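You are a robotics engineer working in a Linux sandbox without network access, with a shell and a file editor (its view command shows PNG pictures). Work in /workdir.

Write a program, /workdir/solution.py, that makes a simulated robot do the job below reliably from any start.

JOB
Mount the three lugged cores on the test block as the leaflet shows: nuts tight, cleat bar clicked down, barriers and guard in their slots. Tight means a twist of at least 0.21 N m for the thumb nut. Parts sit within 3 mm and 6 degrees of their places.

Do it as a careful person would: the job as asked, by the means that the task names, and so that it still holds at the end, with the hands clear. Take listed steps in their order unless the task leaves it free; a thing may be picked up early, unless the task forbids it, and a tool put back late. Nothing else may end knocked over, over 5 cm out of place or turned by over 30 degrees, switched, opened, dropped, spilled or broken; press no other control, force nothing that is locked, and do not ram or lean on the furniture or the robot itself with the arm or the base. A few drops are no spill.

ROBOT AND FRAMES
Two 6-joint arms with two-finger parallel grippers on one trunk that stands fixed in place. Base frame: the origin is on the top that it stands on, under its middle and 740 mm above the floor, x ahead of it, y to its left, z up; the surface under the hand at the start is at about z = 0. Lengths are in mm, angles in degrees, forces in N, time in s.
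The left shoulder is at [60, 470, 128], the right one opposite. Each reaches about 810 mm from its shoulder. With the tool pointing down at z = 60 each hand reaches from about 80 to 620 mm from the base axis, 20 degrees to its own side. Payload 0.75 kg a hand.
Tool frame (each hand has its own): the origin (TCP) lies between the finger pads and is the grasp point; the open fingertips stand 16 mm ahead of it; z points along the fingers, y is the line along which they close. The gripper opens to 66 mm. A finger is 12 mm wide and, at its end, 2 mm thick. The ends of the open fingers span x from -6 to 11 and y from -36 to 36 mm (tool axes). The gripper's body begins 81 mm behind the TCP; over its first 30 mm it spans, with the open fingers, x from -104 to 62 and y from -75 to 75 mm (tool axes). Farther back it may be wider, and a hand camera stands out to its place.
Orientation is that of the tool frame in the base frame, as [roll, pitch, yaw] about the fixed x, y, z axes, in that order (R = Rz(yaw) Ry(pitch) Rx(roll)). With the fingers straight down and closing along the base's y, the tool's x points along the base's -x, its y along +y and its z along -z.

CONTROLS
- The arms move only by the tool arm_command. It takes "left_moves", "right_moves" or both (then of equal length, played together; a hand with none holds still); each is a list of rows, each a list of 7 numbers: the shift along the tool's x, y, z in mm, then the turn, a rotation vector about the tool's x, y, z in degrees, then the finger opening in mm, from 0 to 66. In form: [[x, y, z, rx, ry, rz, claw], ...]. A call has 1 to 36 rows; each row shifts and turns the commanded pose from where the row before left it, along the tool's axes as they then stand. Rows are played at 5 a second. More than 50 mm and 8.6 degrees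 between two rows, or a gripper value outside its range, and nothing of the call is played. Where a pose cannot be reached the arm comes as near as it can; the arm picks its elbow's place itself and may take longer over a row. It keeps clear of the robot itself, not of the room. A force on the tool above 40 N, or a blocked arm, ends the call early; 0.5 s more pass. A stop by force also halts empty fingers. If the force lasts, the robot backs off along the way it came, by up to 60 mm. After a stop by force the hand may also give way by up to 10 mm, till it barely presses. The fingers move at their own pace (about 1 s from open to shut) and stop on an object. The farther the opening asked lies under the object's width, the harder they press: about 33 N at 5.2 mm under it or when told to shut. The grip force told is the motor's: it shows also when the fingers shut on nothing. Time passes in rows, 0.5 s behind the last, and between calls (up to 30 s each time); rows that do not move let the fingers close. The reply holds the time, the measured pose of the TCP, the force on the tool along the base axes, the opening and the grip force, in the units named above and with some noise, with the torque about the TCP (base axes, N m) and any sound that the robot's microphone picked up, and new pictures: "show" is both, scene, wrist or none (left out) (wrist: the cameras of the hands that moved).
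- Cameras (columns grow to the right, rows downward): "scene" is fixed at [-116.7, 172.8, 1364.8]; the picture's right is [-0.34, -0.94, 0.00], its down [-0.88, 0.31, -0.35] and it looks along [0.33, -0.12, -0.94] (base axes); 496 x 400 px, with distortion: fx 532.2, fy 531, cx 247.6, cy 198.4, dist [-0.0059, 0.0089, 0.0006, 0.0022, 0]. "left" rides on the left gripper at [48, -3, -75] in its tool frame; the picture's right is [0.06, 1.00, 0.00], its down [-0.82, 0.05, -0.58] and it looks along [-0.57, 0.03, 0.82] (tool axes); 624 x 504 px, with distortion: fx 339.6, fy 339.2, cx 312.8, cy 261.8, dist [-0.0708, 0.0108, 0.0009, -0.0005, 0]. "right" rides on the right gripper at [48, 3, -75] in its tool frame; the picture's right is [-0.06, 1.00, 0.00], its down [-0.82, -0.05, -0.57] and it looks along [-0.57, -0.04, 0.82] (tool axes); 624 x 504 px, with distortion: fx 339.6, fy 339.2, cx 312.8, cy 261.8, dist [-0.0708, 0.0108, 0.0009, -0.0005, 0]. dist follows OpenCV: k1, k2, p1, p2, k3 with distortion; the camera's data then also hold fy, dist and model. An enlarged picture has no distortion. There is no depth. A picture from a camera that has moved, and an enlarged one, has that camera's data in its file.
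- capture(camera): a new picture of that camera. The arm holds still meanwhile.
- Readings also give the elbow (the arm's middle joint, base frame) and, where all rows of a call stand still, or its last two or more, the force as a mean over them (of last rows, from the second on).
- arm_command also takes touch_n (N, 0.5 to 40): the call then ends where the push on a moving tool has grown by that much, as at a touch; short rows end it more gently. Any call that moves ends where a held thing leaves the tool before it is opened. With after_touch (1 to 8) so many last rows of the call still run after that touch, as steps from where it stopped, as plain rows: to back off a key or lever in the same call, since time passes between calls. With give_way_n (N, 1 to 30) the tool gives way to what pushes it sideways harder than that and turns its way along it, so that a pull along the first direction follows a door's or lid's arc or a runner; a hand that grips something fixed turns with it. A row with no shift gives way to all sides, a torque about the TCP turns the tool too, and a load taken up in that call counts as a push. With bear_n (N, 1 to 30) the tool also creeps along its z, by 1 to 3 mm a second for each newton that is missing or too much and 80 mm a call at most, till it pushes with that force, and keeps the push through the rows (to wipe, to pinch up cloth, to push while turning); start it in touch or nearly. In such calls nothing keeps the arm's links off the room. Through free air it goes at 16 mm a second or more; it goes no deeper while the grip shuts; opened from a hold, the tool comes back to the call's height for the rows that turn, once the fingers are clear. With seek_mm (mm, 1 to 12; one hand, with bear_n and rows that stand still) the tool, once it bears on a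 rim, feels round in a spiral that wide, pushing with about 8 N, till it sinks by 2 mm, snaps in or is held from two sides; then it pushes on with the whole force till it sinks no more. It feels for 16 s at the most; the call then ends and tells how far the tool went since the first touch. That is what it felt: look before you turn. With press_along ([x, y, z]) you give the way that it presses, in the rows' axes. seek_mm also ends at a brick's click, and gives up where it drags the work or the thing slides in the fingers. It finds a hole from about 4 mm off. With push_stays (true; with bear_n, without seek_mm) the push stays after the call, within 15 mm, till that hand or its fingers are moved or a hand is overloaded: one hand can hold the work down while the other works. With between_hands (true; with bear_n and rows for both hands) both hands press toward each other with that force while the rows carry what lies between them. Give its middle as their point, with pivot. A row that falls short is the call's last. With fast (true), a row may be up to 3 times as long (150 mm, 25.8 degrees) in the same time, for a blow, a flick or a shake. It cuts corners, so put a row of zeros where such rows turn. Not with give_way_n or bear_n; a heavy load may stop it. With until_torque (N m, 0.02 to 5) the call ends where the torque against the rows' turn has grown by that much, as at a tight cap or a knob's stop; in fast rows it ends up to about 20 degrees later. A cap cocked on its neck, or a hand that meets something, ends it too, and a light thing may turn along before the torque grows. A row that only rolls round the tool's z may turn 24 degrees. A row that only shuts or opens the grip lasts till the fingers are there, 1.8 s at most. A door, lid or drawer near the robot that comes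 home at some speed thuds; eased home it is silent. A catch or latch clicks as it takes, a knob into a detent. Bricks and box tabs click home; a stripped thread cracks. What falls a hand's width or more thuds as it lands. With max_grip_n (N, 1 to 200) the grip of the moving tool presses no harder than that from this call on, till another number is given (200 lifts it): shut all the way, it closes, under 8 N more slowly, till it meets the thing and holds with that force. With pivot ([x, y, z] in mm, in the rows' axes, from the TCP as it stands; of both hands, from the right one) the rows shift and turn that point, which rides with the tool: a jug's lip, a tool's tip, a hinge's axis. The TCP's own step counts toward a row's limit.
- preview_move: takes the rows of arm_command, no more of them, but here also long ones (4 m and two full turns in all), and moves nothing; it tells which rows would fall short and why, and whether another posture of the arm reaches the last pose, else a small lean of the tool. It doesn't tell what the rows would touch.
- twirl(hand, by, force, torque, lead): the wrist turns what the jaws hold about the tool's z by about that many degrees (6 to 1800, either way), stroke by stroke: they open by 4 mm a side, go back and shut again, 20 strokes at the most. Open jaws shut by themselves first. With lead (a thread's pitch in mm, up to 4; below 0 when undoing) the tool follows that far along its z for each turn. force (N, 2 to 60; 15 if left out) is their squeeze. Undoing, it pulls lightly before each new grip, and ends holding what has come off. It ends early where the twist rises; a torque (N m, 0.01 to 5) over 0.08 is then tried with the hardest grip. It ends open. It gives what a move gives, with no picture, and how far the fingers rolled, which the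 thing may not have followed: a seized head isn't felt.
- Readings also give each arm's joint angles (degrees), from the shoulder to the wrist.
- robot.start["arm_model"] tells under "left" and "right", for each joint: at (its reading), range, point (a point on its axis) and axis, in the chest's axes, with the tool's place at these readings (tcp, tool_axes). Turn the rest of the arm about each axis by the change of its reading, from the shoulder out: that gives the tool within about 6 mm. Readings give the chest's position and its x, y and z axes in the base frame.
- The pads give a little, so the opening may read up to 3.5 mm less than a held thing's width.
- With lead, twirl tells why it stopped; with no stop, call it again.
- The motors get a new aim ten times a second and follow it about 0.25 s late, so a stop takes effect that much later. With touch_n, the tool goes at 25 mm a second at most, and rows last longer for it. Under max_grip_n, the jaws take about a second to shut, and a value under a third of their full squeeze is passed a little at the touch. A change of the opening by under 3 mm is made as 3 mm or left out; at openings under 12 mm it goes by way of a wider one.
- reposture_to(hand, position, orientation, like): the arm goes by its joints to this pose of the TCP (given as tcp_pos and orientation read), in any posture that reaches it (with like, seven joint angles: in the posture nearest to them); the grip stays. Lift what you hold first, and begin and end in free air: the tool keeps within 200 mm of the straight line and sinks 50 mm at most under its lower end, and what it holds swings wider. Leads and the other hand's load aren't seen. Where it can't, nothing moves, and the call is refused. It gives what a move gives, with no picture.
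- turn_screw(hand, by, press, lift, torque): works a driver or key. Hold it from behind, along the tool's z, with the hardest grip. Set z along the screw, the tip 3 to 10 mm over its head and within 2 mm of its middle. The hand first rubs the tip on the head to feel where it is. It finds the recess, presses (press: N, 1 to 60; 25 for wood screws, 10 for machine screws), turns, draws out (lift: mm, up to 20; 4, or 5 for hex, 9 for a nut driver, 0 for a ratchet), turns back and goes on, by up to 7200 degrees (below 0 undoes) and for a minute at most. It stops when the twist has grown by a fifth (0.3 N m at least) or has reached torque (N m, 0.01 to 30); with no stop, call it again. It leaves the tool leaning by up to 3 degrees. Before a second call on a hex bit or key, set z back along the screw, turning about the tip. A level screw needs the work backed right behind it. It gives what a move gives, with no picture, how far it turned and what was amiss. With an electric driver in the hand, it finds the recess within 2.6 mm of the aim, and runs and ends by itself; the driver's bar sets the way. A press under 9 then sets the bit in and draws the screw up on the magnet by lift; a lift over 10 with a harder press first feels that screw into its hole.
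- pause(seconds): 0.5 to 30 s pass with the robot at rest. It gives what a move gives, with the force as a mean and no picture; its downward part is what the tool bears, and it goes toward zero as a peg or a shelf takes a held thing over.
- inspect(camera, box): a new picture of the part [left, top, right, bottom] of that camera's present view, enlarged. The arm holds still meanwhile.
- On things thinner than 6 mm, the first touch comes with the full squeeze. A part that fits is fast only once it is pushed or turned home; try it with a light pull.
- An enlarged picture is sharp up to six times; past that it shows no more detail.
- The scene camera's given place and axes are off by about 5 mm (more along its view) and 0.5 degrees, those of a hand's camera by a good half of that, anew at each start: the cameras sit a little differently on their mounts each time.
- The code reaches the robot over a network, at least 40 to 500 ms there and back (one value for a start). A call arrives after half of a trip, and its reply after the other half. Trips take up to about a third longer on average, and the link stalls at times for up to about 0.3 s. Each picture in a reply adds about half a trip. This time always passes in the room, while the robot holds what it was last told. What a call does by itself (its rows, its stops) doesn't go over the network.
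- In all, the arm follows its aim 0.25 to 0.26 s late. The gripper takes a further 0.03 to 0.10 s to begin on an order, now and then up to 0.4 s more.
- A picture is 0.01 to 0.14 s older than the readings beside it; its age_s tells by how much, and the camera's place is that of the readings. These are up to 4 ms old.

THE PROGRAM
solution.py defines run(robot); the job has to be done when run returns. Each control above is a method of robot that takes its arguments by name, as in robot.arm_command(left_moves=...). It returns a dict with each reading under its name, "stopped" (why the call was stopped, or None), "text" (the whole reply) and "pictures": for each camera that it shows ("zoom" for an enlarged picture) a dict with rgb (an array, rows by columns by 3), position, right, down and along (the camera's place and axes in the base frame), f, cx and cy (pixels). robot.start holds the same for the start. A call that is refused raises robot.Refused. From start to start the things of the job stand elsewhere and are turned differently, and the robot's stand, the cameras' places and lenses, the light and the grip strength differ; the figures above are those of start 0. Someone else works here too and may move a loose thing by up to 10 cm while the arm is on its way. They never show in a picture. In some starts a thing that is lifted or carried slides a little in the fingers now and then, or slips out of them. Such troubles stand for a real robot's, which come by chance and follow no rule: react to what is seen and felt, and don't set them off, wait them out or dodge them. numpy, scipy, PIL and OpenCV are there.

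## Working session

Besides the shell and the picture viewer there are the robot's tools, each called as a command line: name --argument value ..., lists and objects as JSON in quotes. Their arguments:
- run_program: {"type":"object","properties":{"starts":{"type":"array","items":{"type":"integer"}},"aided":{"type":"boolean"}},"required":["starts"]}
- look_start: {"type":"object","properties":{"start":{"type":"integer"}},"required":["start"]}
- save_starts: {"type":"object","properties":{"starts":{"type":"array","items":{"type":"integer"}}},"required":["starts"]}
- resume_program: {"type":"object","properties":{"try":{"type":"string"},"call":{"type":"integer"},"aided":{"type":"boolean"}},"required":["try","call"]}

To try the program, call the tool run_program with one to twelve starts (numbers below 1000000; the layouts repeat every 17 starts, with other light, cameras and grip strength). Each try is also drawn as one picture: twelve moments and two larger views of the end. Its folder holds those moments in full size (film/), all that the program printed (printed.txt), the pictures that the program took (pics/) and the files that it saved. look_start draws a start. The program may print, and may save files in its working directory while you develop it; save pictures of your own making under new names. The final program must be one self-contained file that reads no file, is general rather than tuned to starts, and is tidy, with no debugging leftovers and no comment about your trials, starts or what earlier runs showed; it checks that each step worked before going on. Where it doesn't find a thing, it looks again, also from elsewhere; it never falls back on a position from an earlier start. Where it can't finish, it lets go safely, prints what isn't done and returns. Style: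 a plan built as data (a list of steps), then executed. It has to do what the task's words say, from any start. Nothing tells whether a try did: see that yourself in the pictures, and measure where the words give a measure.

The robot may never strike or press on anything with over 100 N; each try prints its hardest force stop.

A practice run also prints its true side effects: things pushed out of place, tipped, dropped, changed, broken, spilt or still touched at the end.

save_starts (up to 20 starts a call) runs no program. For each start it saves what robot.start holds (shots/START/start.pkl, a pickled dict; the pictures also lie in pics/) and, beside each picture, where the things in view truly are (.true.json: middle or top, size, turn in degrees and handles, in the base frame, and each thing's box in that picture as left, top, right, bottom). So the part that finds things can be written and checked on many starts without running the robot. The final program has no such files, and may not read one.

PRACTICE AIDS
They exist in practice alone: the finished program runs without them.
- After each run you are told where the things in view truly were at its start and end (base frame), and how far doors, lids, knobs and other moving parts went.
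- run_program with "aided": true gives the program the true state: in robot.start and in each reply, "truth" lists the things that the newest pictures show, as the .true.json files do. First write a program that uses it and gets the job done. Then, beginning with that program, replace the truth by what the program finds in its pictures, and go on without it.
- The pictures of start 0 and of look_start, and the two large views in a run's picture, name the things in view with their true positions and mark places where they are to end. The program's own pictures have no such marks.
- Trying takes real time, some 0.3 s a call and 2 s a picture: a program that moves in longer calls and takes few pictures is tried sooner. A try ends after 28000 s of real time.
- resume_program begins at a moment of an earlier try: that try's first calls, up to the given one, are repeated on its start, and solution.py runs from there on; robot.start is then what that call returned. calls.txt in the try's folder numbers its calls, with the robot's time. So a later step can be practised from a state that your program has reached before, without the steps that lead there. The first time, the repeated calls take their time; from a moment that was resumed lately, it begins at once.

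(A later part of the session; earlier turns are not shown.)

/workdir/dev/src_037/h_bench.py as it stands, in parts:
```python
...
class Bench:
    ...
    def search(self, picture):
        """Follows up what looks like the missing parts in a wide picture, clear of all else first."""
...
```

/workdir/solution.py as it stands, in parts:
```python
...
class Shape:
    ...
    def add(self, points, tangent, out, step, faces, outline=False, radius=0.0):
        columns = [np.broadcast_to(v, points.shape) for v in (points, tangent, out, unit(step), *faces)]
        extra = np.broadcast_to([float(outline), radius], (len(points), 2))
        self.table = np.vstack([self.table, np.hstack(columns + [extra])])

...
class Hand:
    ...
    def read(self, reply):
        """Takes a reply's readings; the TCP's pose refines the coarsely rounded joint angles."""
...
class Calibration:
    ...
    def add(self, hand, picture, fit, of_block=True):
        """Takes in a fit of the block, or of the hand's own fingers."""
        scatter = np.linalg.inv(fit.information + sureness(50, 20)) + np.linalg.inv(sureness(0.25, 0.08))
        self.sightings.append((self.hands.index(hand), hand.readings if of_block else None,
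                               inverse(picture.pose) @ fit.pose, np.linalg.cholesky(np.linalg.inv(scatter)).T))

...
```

```bash
cd /workdir && sed -n 1720,2190p solution.py
```

```text
            if missing:
                guesses = iter(self.slots() if kind is BARRIER else self.hunt(kind, picture))
                for part in missing:
                    self.find(part, guesses)

    def search_fallen(self, part, picture, tried):
        """Follows up the nearest patches of a part's paints in a wide picture."""
        blobs = paint_blobs(part.kind.fallen.shape, [picture], (*TABLE_LOW, 16), (*TABLE_HIGH, 16))
        points = [points.mean(0) for _, points in blobs if len(points) < 1500]
        for point in sorted(points, key=lambda point: np.linalg.norm(point - part.last_seen))[:3]:
            if part.pose is None and all(np.linalg.norm(point - other) > 40 for other in tried):
                tried.append(point)
                self.find_fallen(part, point)

    def lost(self):
        return [part for part in self.missing() if part.last_seen is not None and part.kind.fallen]

    def missing(self):
        return [part for part in self.parts if part.pose is None]

    def hunt(self, kind, picture):
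        """Likely poses of a kind of part; those that lie on other known things come last."""
        if kind is HOLDER:
            picture = picture.without(apply(self.block, corners_of(BLOCK.bulk)))
        found = find_shape(kind.shape, picture, TABLE_LOW, TABLE_HIGH, 4, kind.yaws, count=4 * kind.count + 2)
        others = solids([(pose, shape.bulk) for shape, pose in self.things() if shape is not LEAFLET])
        ranked = [(score - 0.3 * (clearance(solids([(pose, kind.shape.boxes)]), others) < -2), pose)
                  for score, pose in found if score > kind.least_score]
        return [pose for _, pose in sorted(ranked, key=lambda item: -item[0])]

    def take_stock(self, needed):
        """Finds the parts that are missing or no longer where they were."""
        scene, picture, tried = self.overview(), None, []
        for part in self.parts:
            if not part.mounted and part.pose is not None and (part.doubtful or not still_there(part, scene)):
                self.look_again(part)
            part.doubtful = False
        self.search_upright(scene)
        for part in self.lost():
            changes = scene.changes_since(self.calm_scene)
            self.search_fallen(part, changes.without([*self.hands[0].corners, *self.hands[1].corners]), tried)
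        for point in [*[(*part.last_seen[:2], 0) for part in self.lost()] * 2, self.block[:3, 3], *SWEEP]:
            if not any(part.kind is needed or part.fallen or not self.surveyed for part in self.missing()):
                break
            picture = self.view(point, WIDE_VIEWS, unlike=[picture] if picture else ())
            if picture:
                self.search_upright(picture)
                for part in self.lost():
                    self.search_fallen(part, self.unexplained(part, picture), tried)
        for part in self.missing():
            part.last_seen = self.block[:3, 3] if part.last_seen is None else part.last_seen
        if not (self.surveyed and self.missing()):
            self.calm_scene = scene
        self.surveyed = True


def right_way_up(kind, pose):
    """A barrier is the same either way up."""
    return pose @ shift(z=2 * kind.middle[2]) @ turn(0, 180) if kind is BARRIER and pose[2, 2] < 0 else pose


def grounded(kind, pose):
    """A pose that was measured as about touching the table, put exactly so."""
    lowest = kind.fallen.shape.heights(pose)[0]
    return shift(z=-lowest) @ pose if lowest < 3.5 else pose


def still_there(part, scene):
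    """Whether the scene picture shows a loose part where it was, or doesn't show that place."""
    middle, yaws = part.pose[:2, 3], yaw_of(part.pose) + np.array([-6, 0, 6])
    scores, shown = paint_scores(part.kind.shape, scene, middle - 12, middle + 12, 3, yaws, part.pose[2, 3])
    return part.fallen or shown.min() < 0.7 or scores.max() > 0.7 * part.kind.least_score


SWEEP = [(x, side * y, 0) for side in (1, -1)
         for x, y in ((380, 560), (520, 330), (280, 330), (100, 220), (200, 0), (470, 80))]


# --------------------------------------------------------------------------------------- routes

RELAY_COST = 1.6


@dataclass
class Leg:
    """One carry of a part by one hand."""
    hand: Hand
    grasp: Grasp
    pick: Reach
    drop: Reach
    last: bool = True

    @property
    def cost(self):
        return self.pick.cost + self.drop.cost


def resting(part):
    """The pose of a part; if it was measured as about flat on the table, put exactly so."""
    flat = abs(part.pose[2, 3]) < 4 and not part.fallen
    return level(*part.pose[:2, 3], 0, yaw_of(part.pose)) if flat else part.pose


def reaches_at(part, place, holds, obstacles):
    """For each hand and grasp that can get at the part at a place, how it does so."""
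    rated = {(hand, grasp): best_reach(hand, part.kind, grasp, place, obstacles, LIFT) for hand, grasp in holds}
    for hold, reach in rated.items():
        reach.cost += (hold[1].cost + part.failed_holds.count(hold)) / 2
    return {hold: reach for hold, reach in rated.items() if reach.cost < np.inf}


def least_cost(reaches):
    return min((reach.cost for reach in reaches.values()), default=np.inf)


def likeliest(reaches, count=5):
    """The best few holds of each hand."""
    ranked = sorted(reaches, key=lambda hold: reaches[hold].cost)
    return [hold for i, hold in enumerate(ranked) if sum(other[0] is hold[0] for other in ranked[:i]) < count]


def cheapest(picks, drops):
    return min((Leg(*hold, picks[hold], drops[hold]) for hold in picks if hold in drops),
               key=lambda leg: leg.cost, default=None)


def and_above(pose, boxes):
    """A body, and the space that it passes through when it is lifted."""
    return [(shift(z=z) @ pose, boxes) for z in (0, 35, 70)]


def free_places(bench, part, obstacles, rest=np.eye(4)):
    """Costs and places for putting a part down for a while: a barrier on edge in a slot, all else on the table."""
    if part.kind is BARRIER and abs(rest[2, 0]) < 0.5:
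        yaws = (0, 180) if rest[2, 2] < 0.5 else (0,)
        return [(0, slot @ turn(2, yaw) @ rest) for slot in bench.block_slots() for yaw in yaws
                if not bench.is_taken(slot, part if part.fallen else None, BARRIER)]
    bulk, places = part.kind.shape.outer_box, []
    yaws = np.arange(0, part.kind.period if rest[2, 2] > 0.99 else 360, 30)
    for x, y, yaw in grid(np.arange(130, 470, 40), np.arange(-520, 521, 40), yaws):
        place = level(x, y, 0, yaw) @ rest
        if np.all(abs(apply(place, corners_of(bulk))[..., :2]) < (485, 560)):
            room = clearance(solids(and_above(place, bulk)), obstacles, 90)
            if room > 12:
                crowded = ramp(room, 25 + 0.6 * bulk[..., 2].max() + 30 * part.fallen, 12)
                places.append((gap(place, part.pose)[0] / 1000 + 1.5 * crowded, place))
    return sorted(places, key=lambda item: item[0])


def holds_at(part, spots, holds, obstacles):
    """The holds that will do at one of a few slots, or somewhere on the open table."""
    if len(spots) < 20:
        return {hold for _, spot in spots for hold in reaches_at(part, spot, holds, obstacles)}
    places = part.kind.turns(spots[0][1])
    return {(hand, grasp) for hand, grasp in holds
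            if any(is_from_above(place @ grasp.pose, grasp.width + 8) for place in places)}


def righting_leg(bench, part, keep_clear, as_it_fell):
    """The carry that leaves a fallen part most nearly upright, at a place where it can be turned on.

    One that fell close to other things is first taken out by the surest hold.
    """
    obstacles, taken = bench.obstacles(part), bench.obstacles(part, also=[(bench.block, WORK_ROOM), *keep_clear])
    holds, better = list(itertools.product(bench.hands, part.kind.fallen.grasps)), []
    picks = reaches_at(part, part.pose, holds, obstacles)
    for reach in picks.values():
        reach.cost += 3 * (1 + reach.tool[2, 2])
    if as_it_fell and clearance(solids([(part.pose, part.kind.shape.outer_box)]), obstacles) < 12:
        picks = {hold: reach for hold, reach in picks.items() if reach.cost < least_cost(picks) + 0.8}
    for rest in part.kind.fallen.rests if picks else ():
        spots = free_places(bench, part, taken, shift(z=2 * (0.1 < abs(rest[2, 2]) < 0.99)) @ rest)
        usable, legs = holds_at(part, spots, holds, obstacles), []
        firsts = likeliest({hold: picks[hold] for hold in picks if hold in usable}, 12)
        onward = next((usable & earlier for earlier in better if usable & earlier), ())
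        for cost, spot in spots[:900] if firsts else ():
            leg = cheapest(picks, reaches_at(part, spot, firsts, obstacles))
            if leg and onward:
                cost += least_cost(reaches_at(part, spot, onward, obstacles))
            if leg and cost < np.inf:
                legs.append((cost + leg.cost, leg))
            if len(legs) == 25:
                break
        if legs:
            return replace(min(legs, key=lambda item: item[0])[1], last=False)
        better.append(usable)
    raise Trouble(f"neither hand can get at the fallen {part.kind.name}", patience=2)


def next_leg(bench, part, place, keep_clear):
    """The first carry on the best route to a place, or with no place given, to any free one."""
    obstacles, holds = bench.obstacles(part), list(itertools.product(bench.hands, part.kind.grasps))
    taken = bench.obstacles(part, also=[(bench.block, WORK_ROOM), *keep_clear])
    picks = reaches_at(part, resting(part), holds, obstacles)
    drops = {} if place is None else reaches_at(part, place, [h for h in holds if h[1].cost < ROUGH], obstacles)
    best = cheapest(picks, drops)
    least, firsts, seconds = best.cost if best else np.inf, likeliest(picks), likeliest(drops)
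    bound = sum(min((reach.cost + grasp.cost / 2 for (_, grasp), reach in reaches.items()), default=np.inf)
                for reaches in ([picks] if place is None else [picks, drops]))
    if least <= bound + RELAY_COST + 0.3:
        firsts = []
    for rest, spot in free_places(bench, part, taken) if firsts else ():
        rest += RELAY_COST
        if least <= bound + rest + 0.3:
            break
        if place is not None:
            second = cheapest(reaches_at(part, spot, seconds, obstacles), drops)
            rest += second.cost if second else np.inf
        first = cheapest(picks, reaches_at(part, spot, firsts, obstacles)) if rest < least else None
        if first and first.cost + rest < least:
            best, least, first.last = first, first.cost + rest, place is None
    if best is None:
        raise Trouble(f"neither hand can bring the {part.kind.name} there", patience=2)
    return best


def in_the_way_of(bench, part):
    """A loose part that overhangs this one, or lies too close for the fingers to get at it well, if there is any."""
    grasps, worth = (part.kind.fallen.grasps, 10) if part.fallen else (part.kind.grasps, RELAY_COST - 0.8)
    holds = list(itertools.product(bench.hands, grasps))

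    def cost(*without):
        return least_cost(reaches_at(part, resting(part), holds, bench.obstacles(part, *without)))

    near = [other for other in bench.movable() if other is not part and gap(other.pose, part.pose)[0] < 230]
    lifted = solids(and_above(part.pose, part.kind.shape.boxes)[1:])
    for other in near:
        if clearance(lifted, solids([(other.pose, other.kind.shape.boxes)])) < 0:
            return other
    costs = {None: cost()}
    if costs[None] > worth:
        costs.update({other: cost(other) + worth for other in near})
    return min(costs, key=costs.get)


# ------------------------------------------------------------------------------------- handling

JUST_GRIPPED = sureness((0.8, 0.5, 0.6), (1.2, 2, 1.2))
SLID = sureness((10, 0.6, 10), (2, 25, 2))
FROM_ASIDE = sureness((2.5, 0.2, 2), (0.15, 6, 0.15))
NUDGES = (0, 0, 1.8, -1.8, 3.5, -3.5)
SLIDES = [shift(x, 0, z + 10) @ turn(1, pitch) @ shift(z=-10)
          for x, z, pitch in grid((-9, -4, 0, 4, 9), (0, 5), (-30, -18, -8, 0, 8, 18, 30))]


def misplacement(kind, pose, place):
    """By how many mm the part's middle, and by how many degrees the part, is off a place."""
    pose = kind.nearest_turn(pose, place)
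    return np.linalg.norm(apply(pose, kind.middle) - apply(place, kind.middle)), gap(pose, place)[1]


def not_below(pose, place):
    """A part can't sink into what it stands on, whatever was measured."""
    return shift(z=max(place[2, 3] - pose[2, 3], 0)) @ pose


class Carry:
    """Takes a part along one leg of its route.

    The hand's own camera follows how the part sits in the fingers. Where that isn't enough, the
    other hand's camera measures the part against the block, and the difference is kept as a bias.
    """

    def __init__(self, bench, part, leg):
        self.bench, self.part, self.kind = bench, part, part.kind
        self.leg, self.hand, self.grasp = leg, leg.hand, leg.grasp
        self.place = self.on_block = None
        self.bias, self.usual_share = np.eye(4), 1.0
        self.edge_on = self.kind is BARRIER and self.grasp.width < 6

    def run(self):
        try:
            self.pick_up()
            self.set_down(self.leg.drop.place)
        except Trouble:
            self.part.failed_holds.append((self.hand, self.grasp))
            self.part.doubtful = True
            self.put_back()
            raise
        finally:
            if self.part.pose is None and not self.hand.held:
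                self.part.fallen, self.part.last_seen = True, self.hand.tool[:3, 3] * (1, 1, 0)
            self.let_go()

    @property
    def hold(self):
        return self.hand.held[1] @ self.bias

    @property
    def pose(self):
        return self.hand.tool @ self.hold

    @property
    def height(self):
        return self.hand.tool[2, 3] - self.tool_at(0)[2, 3]

    # Picking up

    def pick_up(self):
        hand, place, opening = self.hand, self.leg.pick.place, self.leg.pick.opening
        hand.opening = OPEN
        self.bench.travel(hand, shift(z=LIFT) @ place @ self.grasp.pose)
        place = self.sight_part(place, (12, 8, 5, 3, 2))
        clear = self.height_with_room(place @ self.grasp.pose, opening)
        hand.glide(shift(z=clear + 8) @ place @ self.grasp.pose)
        place = self.sight_part(place, (6, 4, 3, 2))
        tool, hand.opening = place @ self.grasp.pose, opening
        hand.glide(shift(z=clear) @ tool, 5)
        hand.settle(shift(z=clear) @ tool, within=0.7, degrees=1.5)
        to_the_table = self.part.fallen and height_over_table(tool, opening) < 2
        if not hand.lower_to(tool[2, 3] - 1.5 * to_the_table):
            raise Trouble(f"the fingers met something on the way to the {self.kind.name}")
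        hand.grip(0)
        if not -4.5 < hand.width - self.grasp.width < 2.5 or hand.width < 1.2:
            raise Trouble(f"the fingers didn't close on the {self.kind.name}")
        off = between(hand.tool, tool) * ((1, 0, 1, 0, 1, 0) if self.edge_on else (1, 0, 1, 1, 1, 1))
        hand.held, self.part.pose = (self.part, to_pose(off) @ inverse(self.grasp.pose)), None
        if not (hand.rise(self.kind.entry + 4, 4) and hand.rise(LIFT - self.kind.entry - 4)):
            raise Trouble(f"the {self.kind.name} didn't come up")
        self.sight_hold(hand.look(), fresh=True)

    def height_with_room(self, tool, opening):
        """How far above a grasp the fingers have room to be lined up."""
        obstacles, boxes = self.bench.obstacles(), gripper_boxes(round(opening))
        heights = np.arange(self.kind.clear, LIFT - 8, 5)
        return next((z for z in heights if clearance(solids([(shift(z=z) @ tool, boxes)]), obstacles) > 7), heights[-1])

    def sight_part(self, place, reaches):
        """Where the part lies, as seen from just above; if it has moved, the route is given up."""
        part, kind = self.part, self.kind
        prior = seen_from(ON_TABLE, inverse(place) @ shift(*apply(place, kind.middle)))
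        fit = fit_shape(kind.edges_at(place), [self.hand.look()], place, prior, reaches, self.bench.things(part))
        least_share = (0.65 if part.fallen or self.edge_on else 0.8) * kind.least_share
        if fit.share < least_share or max(misplacement(kind, fit.pose, place)) > 9:
            raise Trouble(f"the {kind.name} is no longer where it was")
        part.pose = grounded(kind, fit.pose) if part.fallen else fit.pose
        seen = kind.nearest_turn(part.pose, place)
        return seen if tilt_of(seen) > 3 else level(*seen[:3, 3], yaw_of(seen))

    # Looking at what is held

    def fit_held(self, picture, guess, sure, reaches, usual_share=1.0):
        """Fits the part that is held; where it is met worse than usual, as if it had slid in the fingers."""
        hold, others = self.hold, self.bench.things(self.part)

        def fit_from(slide, sure, reaches):
            return fit_shape(self.kind.edges_at(guess), [picture], guess, seen_from(sure, inverse(hold)), reaches,
                             others, guess @ inverse(hold) @ slide @ hold)

        fit = fit_from(np.eye(4), sure, reaches)
        if fit.share < min(max(self.kind.least_share, 0.7), usual_share - 0.15):
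            slid = max((fit_from(slide, SLID, (10, 6, 3, 2)) for slide in SLIDES), key=lambda fit: fit.merit)
            return slid if slid.share > np.clip(0.72, fit.share + 0.15, fit.share + 0.35) else fit
        return fit

    def sight_hold(self, picture, fresh=False):
        """Checks how the part sits in the fingers; once known, that changes only on clear evidence."""
        hand = self.hand
        if self.edge_on:
            return
        guess = hand.tool @ hand.held[1]
        fit = self.fit_held(picture, guess, JUST_GRIPPED, (12, 8, 5, 3, 2) if fresh else (4, 3, 2), self.usual_share)
        if fresh:
            self.usual_share = fit.share
        if fit.share < 0.4 and not self.part.fallen:
            raise Trouble(f"the {self.kind.name} isn't in the fingers as it should be")
        if fit.share >= 0.4 and (fresh or fit.pixels_from(guess) > 0.8):
            hand.held = self.part, inverse(hand.tool) @ fit.pose

    def sight_both(self):
        """Measures the hold, and the place as this hand's camera sees it; a fallen part is just put on the table."""
        if self.part.fallen and self.on_block is None:
            return
        picture = self.hand.look()
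        self.sight_hold(picture)
        if self.on_block is not None:
            self.place = self.bench.block_in(picture, (self.kind.shape, self.pose)) @ self.on_block

    def sight_from_aside(self):
        picture = self.bench.view_beside(self.hand, apply(self.pose, self.kind.middle))
        if picture is None:
            return
        guess = self.pose
        if self.on_block is not None:
            block = self.bench.block_in(picture, (self.kind.shape, guess))
            guess = block @ self.on_block @ inverse(self.place) @ guess
        fit = self.fit_held(picture, guess, FROM_ASIDE, (14, 10, 6, 4, 3, 2))
        if self.kind.accepts(fit):
            self.bias = self.bias @ inverse(guess) @ fit.pose

    # Putting down

    def tool_at(self, height):
        """The tool's pose that has the part so high above its place."""
        return shift(z=height) @ self.place @ inverse(self.hold)

    def aim_at(self, place):
        on_block = inverse(self.bench.block) @ place
        self.place, self.on_block = place, on_block if np.all(abs(on_block[:2, 3]) < (130, 95)) else None

    def set_down(self, place):
        """Lowers the part into a place; where it misses a slot, it is tried a little to either side."""
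        hand = self.hand
        self.aim_at(place)
        entry = self.kind.entry if self.kind.shape.heights(place)[0] > 9 or self.on_block is not None else 0
        slotted = entry > 0 and self.kind in (GUARD, BARRIER)
        self.bench.travel(hand, self.tool_at(LIFT))
        self.sight_both()
        for misses, nudge in enumerate(NUDGES):
            if slotted and nudge:
                self.aim_at(place @ shift(x=nudge))
            hand.glide(self.tool_at(entry + 16), 5)
            self.sight_both()
            if slotted and (self.edge_on or self.kind is GUARD) or misses and entry > 5:
                self.sight_from_aside()
            if self.go_in(entry):
                return
            hand.back_off(entry + 22 - self.height)
        raise Trouble(f"the {self.kind.name} doesn't go into its place")

    def go_in(self, entry):
        """Lines the part up just above where it meets the block, and lowers it; tells if it is home."""
        hand = self.hand
        hand.glide(self.tool_at(entry + 7), 5)
        self.sight_both()
        if entry:
            hand.settle(self.tool_at(entry + 4.5), apply(self.hold, self.kind.lead), degrees=self.kind.yaw_play)
        if entry > 5:
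            hand.sink(self.height - entry + 5)
            if self.height > entry - 2.5:
                hand.sink(3)
            if self.height > entry - 2:
                return False
        hand.lower_to(self.tool_at(-0.5)[2, 3], push=16)
        if self.kind is BAR and entry:
            return self.height < entry / 2 and self.click_down()
        self.sight_both()
        short = np.clip(self.height, -2, 3 if entry > 12 else 1.5)
        mm, degrees = misplacement(self.kind, shift(z=-short) @ self.pose, self.place)
        return (mm < self.kind.play and degrees < 4) or (not entry and mm < 10)

    def click_down(self):
        """Presses ever harder, until the catches are heard to take the part into its place, and eases off."""
        clicked = any("snap" in self.hand.press(newtons)["text"] for newtons in (18, 22, 26, 30, 30))
        if "snap" in self.hand.press(1)["text"] or clicked:
            self.bias = self.bias @ inverse(self.pose) @ self.place
            return True
        return False

    def put_back(self):
        """Brings a part that is still held to where it came from, or else down onto what is under it."""
        try:
            if self.hand.held:
                self.set_down(self.leg.pick.place)
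        except Trouble:
            if self.hand.held:
                self.hand.rise(-self.pose[2, 3], 3, touch_n=12)

    def let_go(self):
        """Where one finger lies under the part, they open only a little and draw out, or it would roll off."""
        hand = self.hand
        if hand.held:
            self.part.pose, hand.held = not_below(self.pose, self.place), None
        if hand.opening == 0 and abs(hand.tool[2, 1]) > 0.3:
            hand.grip(min(hand.width + 5, OPEN))
            hand.slide(-12 * hand.tool[:3, 2])
        elif hand.opening == 0:
            hand.grip(min(self.leg.pick.opening, self.leg.drop.opening))
        hand.back_off()
```

```bash
cd /workdir && sed -n 2190,2440p solution.py
```

```text
# ----------------------------------------------------------------------------------- tightening

THREAD_LEAD, THREAD_LENGTH = 1.25, 7.0
TIGHT, LEAST_TIGHT = 0.33, 0.25


class Tightening:
    """Runs a nut down its stud in strokes about the stud's axis, the fingers staying clear of the lug."""

    def __init__(self, bench, nut, seat):
        self.bench, self.nut, self.seat = bench, nut, seat
        self.height = float(np.clip((inverse(seat) @ nut.pose)[2, 3], 0, THREAD_LENGTH))
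        self.frictions = []
        obstacles = bench.obstacles(nut, *(part for part in bench.parts if part.mounted))
        options = itertools.product(bench.hands, NUT.grasps, range(0, 360, 15), (42, 30, 20))
        cost, self.hand, self.grasp, self.middle, self.sweep = min(
            ((self.rate(*option, obstacles), *option) for option in options), key=lambda rated: rated[0])
        if cost == np.inf:
            raise Trouble("neither hand can turn the nut", patience=2)

    def rate(self, hand, grasp, middle, sweep, obstacles):
        if abs(middle % 180 - 90) + sweep > 72:
            return np.inf
        reaches = [rate_reach(hand, grasp, self.seat @ turn(2, middle + angle), obstacles, LIFT)
                   for angle in (-sweep, 0, sweep)]
        cost = max(reach.cost for reach in reaches)
        if cost == np.inf or np.ptp([hand.joints_for(reach.tool)[5] for reach in reaches]) > 180:
            return np.inf
        return cost + 2 * grasp.cost + 20 / sweep + abs(middle % 180 - 90) / 100

    def tool_at(self, angle, above=0.0):
        return self.seat @ level(0, 0, self.height + above, self.middle + angle) @ self.grasp.pose

    def swing(self, start, end, opening, **options):
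        """Sets the fingers, then swings the hand about the stud."""
        hand, count = self.hand, int(abs(end - start) / 8) + 2
        path = [arm_joints(hand.shoulder, self.tool_at(angle)) for angle in np.linspace(start, end, count)[1:]]
        regrip, hand.opening = hand.opening != opening, opening
        return hand.follow(path, regrip, **options)

    def swing_back(self, start):
        if not self.swing(start, self.sweep, self.grasp.width + 9):
            raise Trouble("the hand was stopped beside the nut")
        self.frictions.append(-self.hand.twist)

    def run(self):
        hand = self.hand
        self.approach()
        try:
            for _ in range(int(1.5 * 180 * THREAD_LENGTH / THREAD_LEAD / self.sweep)):
                free = self.swing(self.sweep, -self.sweep, 0, until_torque=0.14)
                if abs(hand.width - self.grasp.width + 2) > 4:
                    raise Trouble("the nut isn't between the fingers")
                angle = wrap(yaw_of(inverse(self.tool_at(0) @ inverse(self.grasp.pose))
                                    @ hand.tool @ inverse(self.grasp.pose)))
                self.height = max(self.height - THREAD_LEAD * (self.sweep - angle) / 360, 0)
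                self.swing_back(angle)
                if not free and self.draw_tight():
                    return
            raise Trouble("the nut doesn't get tight")
        finally:
            hand.grip(self.grasp.width + 12)
            hand.back_off()
            self.nut.pose = self.seat @ shift(z=self.height)

    def approach(self):
        hand, on_block = self.hand, inverse(self.bench.block) @ self.seat
        hand.opening = OPEN
        self.bench.travel(hand, self.tool_at(self.sweep, LIFT))
        hand.glide(self.tool_at(self.sweep, 26))
        self.seat = self.bench.block_in(hand.look()) @ on_block
        hand.opening = self.grasp.width + 12
        hand.glide(self.tool_at(self.sweep, NUT.clear), 5)
        hand.settle(self.tool_at(self.sweep, NUT.clear), inverse(self.grasp.pose)[:3, 3], degrees=3)
        if not hand.lower_to(self.tool_at(self.sweep)[2, 3]):
            raise Trouble("the fingers met something on the way to the nut")

    def draw_tight(self):
        """Turns on in small steps and feels the twist, less the joint's own friction.

        The nut holds the hand in place, so the steps only add to the aim and don't correct it.
        """
        twists = [0.0]
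        self.hand.grip(0)
        for angle in np.arange(self.sweep, -self.sweep, -2.5):
            self.hand.play([between(self.tool_at(angle), self.tool_at(angle - 2.5)), np.zeros(6)])
            twists.append(self.hand.twist - np.median(self.frictions))
            if np.mean(twists[-2:]) > TIGHT:
                return True
        if sorted(twists)[-3] > LEAST_TIGHT:
            return True
        self.swing_back(angle - 2.5)
        return False


# ------------------------------------------------------------------------------------------ job

@dataclass(eq=False)
class Step:
    """One of the leaflet's steps: a kind of part and its place on the block.

    above: how far above that place it is let go. covers: earlier steps whose parts it shuts in.
    """
    name: str
    kind: Kind
    place: np.ndarray
    above: float = 0.0
    covers: tuple = ()


CORE_STEPS = {paint: Step(f"{paint} core on its stud", CORES[paint], shift(x, STUD_Y - LUG_HOLE, SEAT_Z))
              for paint, x in PHASES.items()}
NUT_STEPS = [Step(f"thumb nut tight on the {paint} core", NUT, shift(x, STUD_Y, SEAT_Z + LUG_THICKNESS),
                  above=THREAD_LENGTH, covers=(CORE_STEPS[paint],)) for paint, x in PHASES.items()]
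BARRIER_STEPS = (Step("barrier between red and yellow", BARRIER, shift(-INNER_SLOT, STUD_Y, SLOT_FLOOR)),
                 Step("barrier between yellow and blue", BARRIER, shift(INNER_SLOT, STUD_Y, SLOT_FLOOR)))
PLAN = [*CORE_STEPS.values(),
        *NUT_STEPS,
        Step("cleat bar clicked down", BAR, shift(0, SADDLE_Y, SADDLE_TOP)),
        *BARRIER_STEPS,
        Step("guard in its slots", GUARD, shift(0, STUD_Y, SLOT_FLOOR), covers=BARRIER_STEPS)]
ATTEMPTS = 10


def bring(bench, part, place, keep_clear=()):
    """Carries a part to a place, if need be by way of others; returns the hand that did so last."""
    for count in range(9):
        if part.fallen:
            leg = righting_leg(bench, part, keep_clear, as_it_fell=count == 0)
        else:
            leg = next_leg(bench, part, place, keep_clear)
        Carry(bench, part, leg).run()
        if leg.last:
            return leg.hand
        if part.fallen:
            bench.look_again(part)
            if part.pose is None:
                raise Trouble(f"the {part.kind.name} isn't where it was put down")
            if place is None or is_near(part, place):
                return None
    raise Trouble(f"the {part.kind.name} doesn't get to its place")


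def make_room(bench, part):
    """Puts aside what stands over the block, or in the way of the fingers at the part."""
    for other in bench.movable():
        if other is not part and bench.is_over_block(other):
            bring(bench, other, None)
    other = in_the_way_of(bench, part)
    if other:
        bring(bench, other, None, [(part.pose, part.kind.shape.bulk + [[-75], [75]])])


def is_near(part, place, above=0.0):
    """Whether a part needs no carrying; the bar does, as only its click tells that it is home."""
    height = np.clip((inverse(place) @ part.pose)[2, 3], 0, above)
    mm, degrees = misplacement(part.kind, part.pose, place @ shift(z=height))
    return part.kind is not BAR and mm < 2.5 and degrees < 5


def sits_well(bench, picture, part, on_block):
    """Measures how a part sits on the block, and tells if that is its place."""
    block = bench.block_in(picture)
    fit = fit_shape(part.kind.shape, [picture], block @ inverse(bench.block) @ part.pose, sureness(1.2, 2),
                    (8, 5, 3, 2), bench.things(part))
    if fit.share < 0.45:
        return False
    part.pose = not_below(bench.block @ inverse(block) @ fit.pose, bench.block @ on_block)
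    mm, degrees = misplacement(part.kind, part.pose, bench.block @ on_block)
    return mm < 2.6 and degrees < 5


def check(bench, hand, part, on_block):
    """Looks at a part, with the hand that has just left it if there is one, and in doubt from elsewhere."""
    middle, pictures = apply(part.pose, part.kind.middle), []
    if hand:
        hand.grip(OPEN)
    while len(pictures) < 2:
        pictures.append(hand.look() if hand and not pictures else bench.view(middle, unlike=pictures))
        if pictures[-1] is None:
            raise Trouble(f"neither hand can get a view of the {part.kind.name}", patience=2)
        if sits_well(bench, pictures[-1], part, on_block):
            return
    part.doubtful, part.fallen, part.mounted = True, True, ""
    raise Trouble(f"the {part.kind.name} doesn't sit in its place")


def mount(bench, step):
    """Takes a step from wherever things stand to its end, and checks the result."""
    bench.take_stock(step.kind)
    place = bench.block @ step.place
    parts = [part for part in bench.parts if part.kind is step.kind and part.pose is not None and not part.mounted]
    if not parts:
        raise Trouble(f"the {step.kind.name} wasn't found", patience=2)
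    part, hand = min(parts, key=lambda part: gap(part.pose, place)[0]), None
    part.doubtful = True
    if not is_near(part, place, step.above):
        make_room(bench, part)
        if step.covers and bench.is_over_block(part):
            bring(bench, part, None)
        for earlier in step.covers:
            check(bench, None, mounted_by(bench, earlier), earlier.place)
        hand = bring(bench, part, place @ shift(z=step.above))
        if step.above:
            check(bench, hand, part, step.place @ shift(z=step.above))
    if step.kind is NUT:
        tightening = Tightening(bench, part, place)
        tightening.run()
        hand = tightening.hand
    check(bench, hand, part, step.place)
    part.mounted, part.fallen = step.name, False


def mounted_by(bench, step):
    return next((part for part in bench.parts if part.mounted == step.name), None)


def steps_left(bench):
    return [step for step in PLAN if mounted_by(bench, step) is None]


def carry_out(bench):
    """Works at the first step that isn't done, until all are or one of them has had too much trouble."""
    troubles = {step: [] for step in PLAN}
    while left := steps_left(bench):
        try:
            if bench.block is None:
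                bench.prepare()
            mount(bench, left[0])
        except Trouble as trouble:
            so_far = troubles[left[0]]
            so_far.append(str(trouble))
            if len(so_far) == ATTEMPTS or so_far.count(str(trouble)) == trouble.patience:
                raise


def run(robot):
    bench = Bench(robot)
    try:
        carry_out(bench)
    except (Trouble, robot.Refused) as trouble:
        print(f"Stopped: {trouble}. Not done: {'; '.join(step.name for step in steps_left(bench))}.")
    for hand in bench.hands:
        with contextlib.suppress(Trouble):
            bench.park(hand)
```

```bash
cd /workdir && python3 - <<'E'
import ast,re,collections
src=open('solution.py').read()
t=ast.parse(src)
names=set()
for n in ast.walk(t):
    if isinstance(n,(ast.FunctionDef,ast.ClassDef)): names.add(n.name)
    if isinstance(n,ast.Name) and isinstance(n.ctx,ast.Store): names.add(n.id)
    if isinstance(n,ast.Attribute) and isinstance(n.ctx,ast.Store): names.add(n.attr)
    if isinstance(n,ast.alias): names.add((n.asname or n.name))
    if isinstance(n,ast.arg): names.add(n.arg)
for n in sorted(names):
    if len(re.findall(r'\b'+re.escape(n)+r'\b',src))<2: print('once:',n)
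print([l for l in src.split('\n') if re.search(r'\bopen\(|print\(|pickle|truth|exec\(|TODO|debug',l)])
E
cp solution.py dev/solution_066.py; md5sum solution.py
```

```text
['        print(f"Stopped: {trouble}. Not done: {\'; \'.join(step.name for step in steps_left(bench))}.")']
c8d1e1436cb63ef08c08fa340759ee49  solution.py
```

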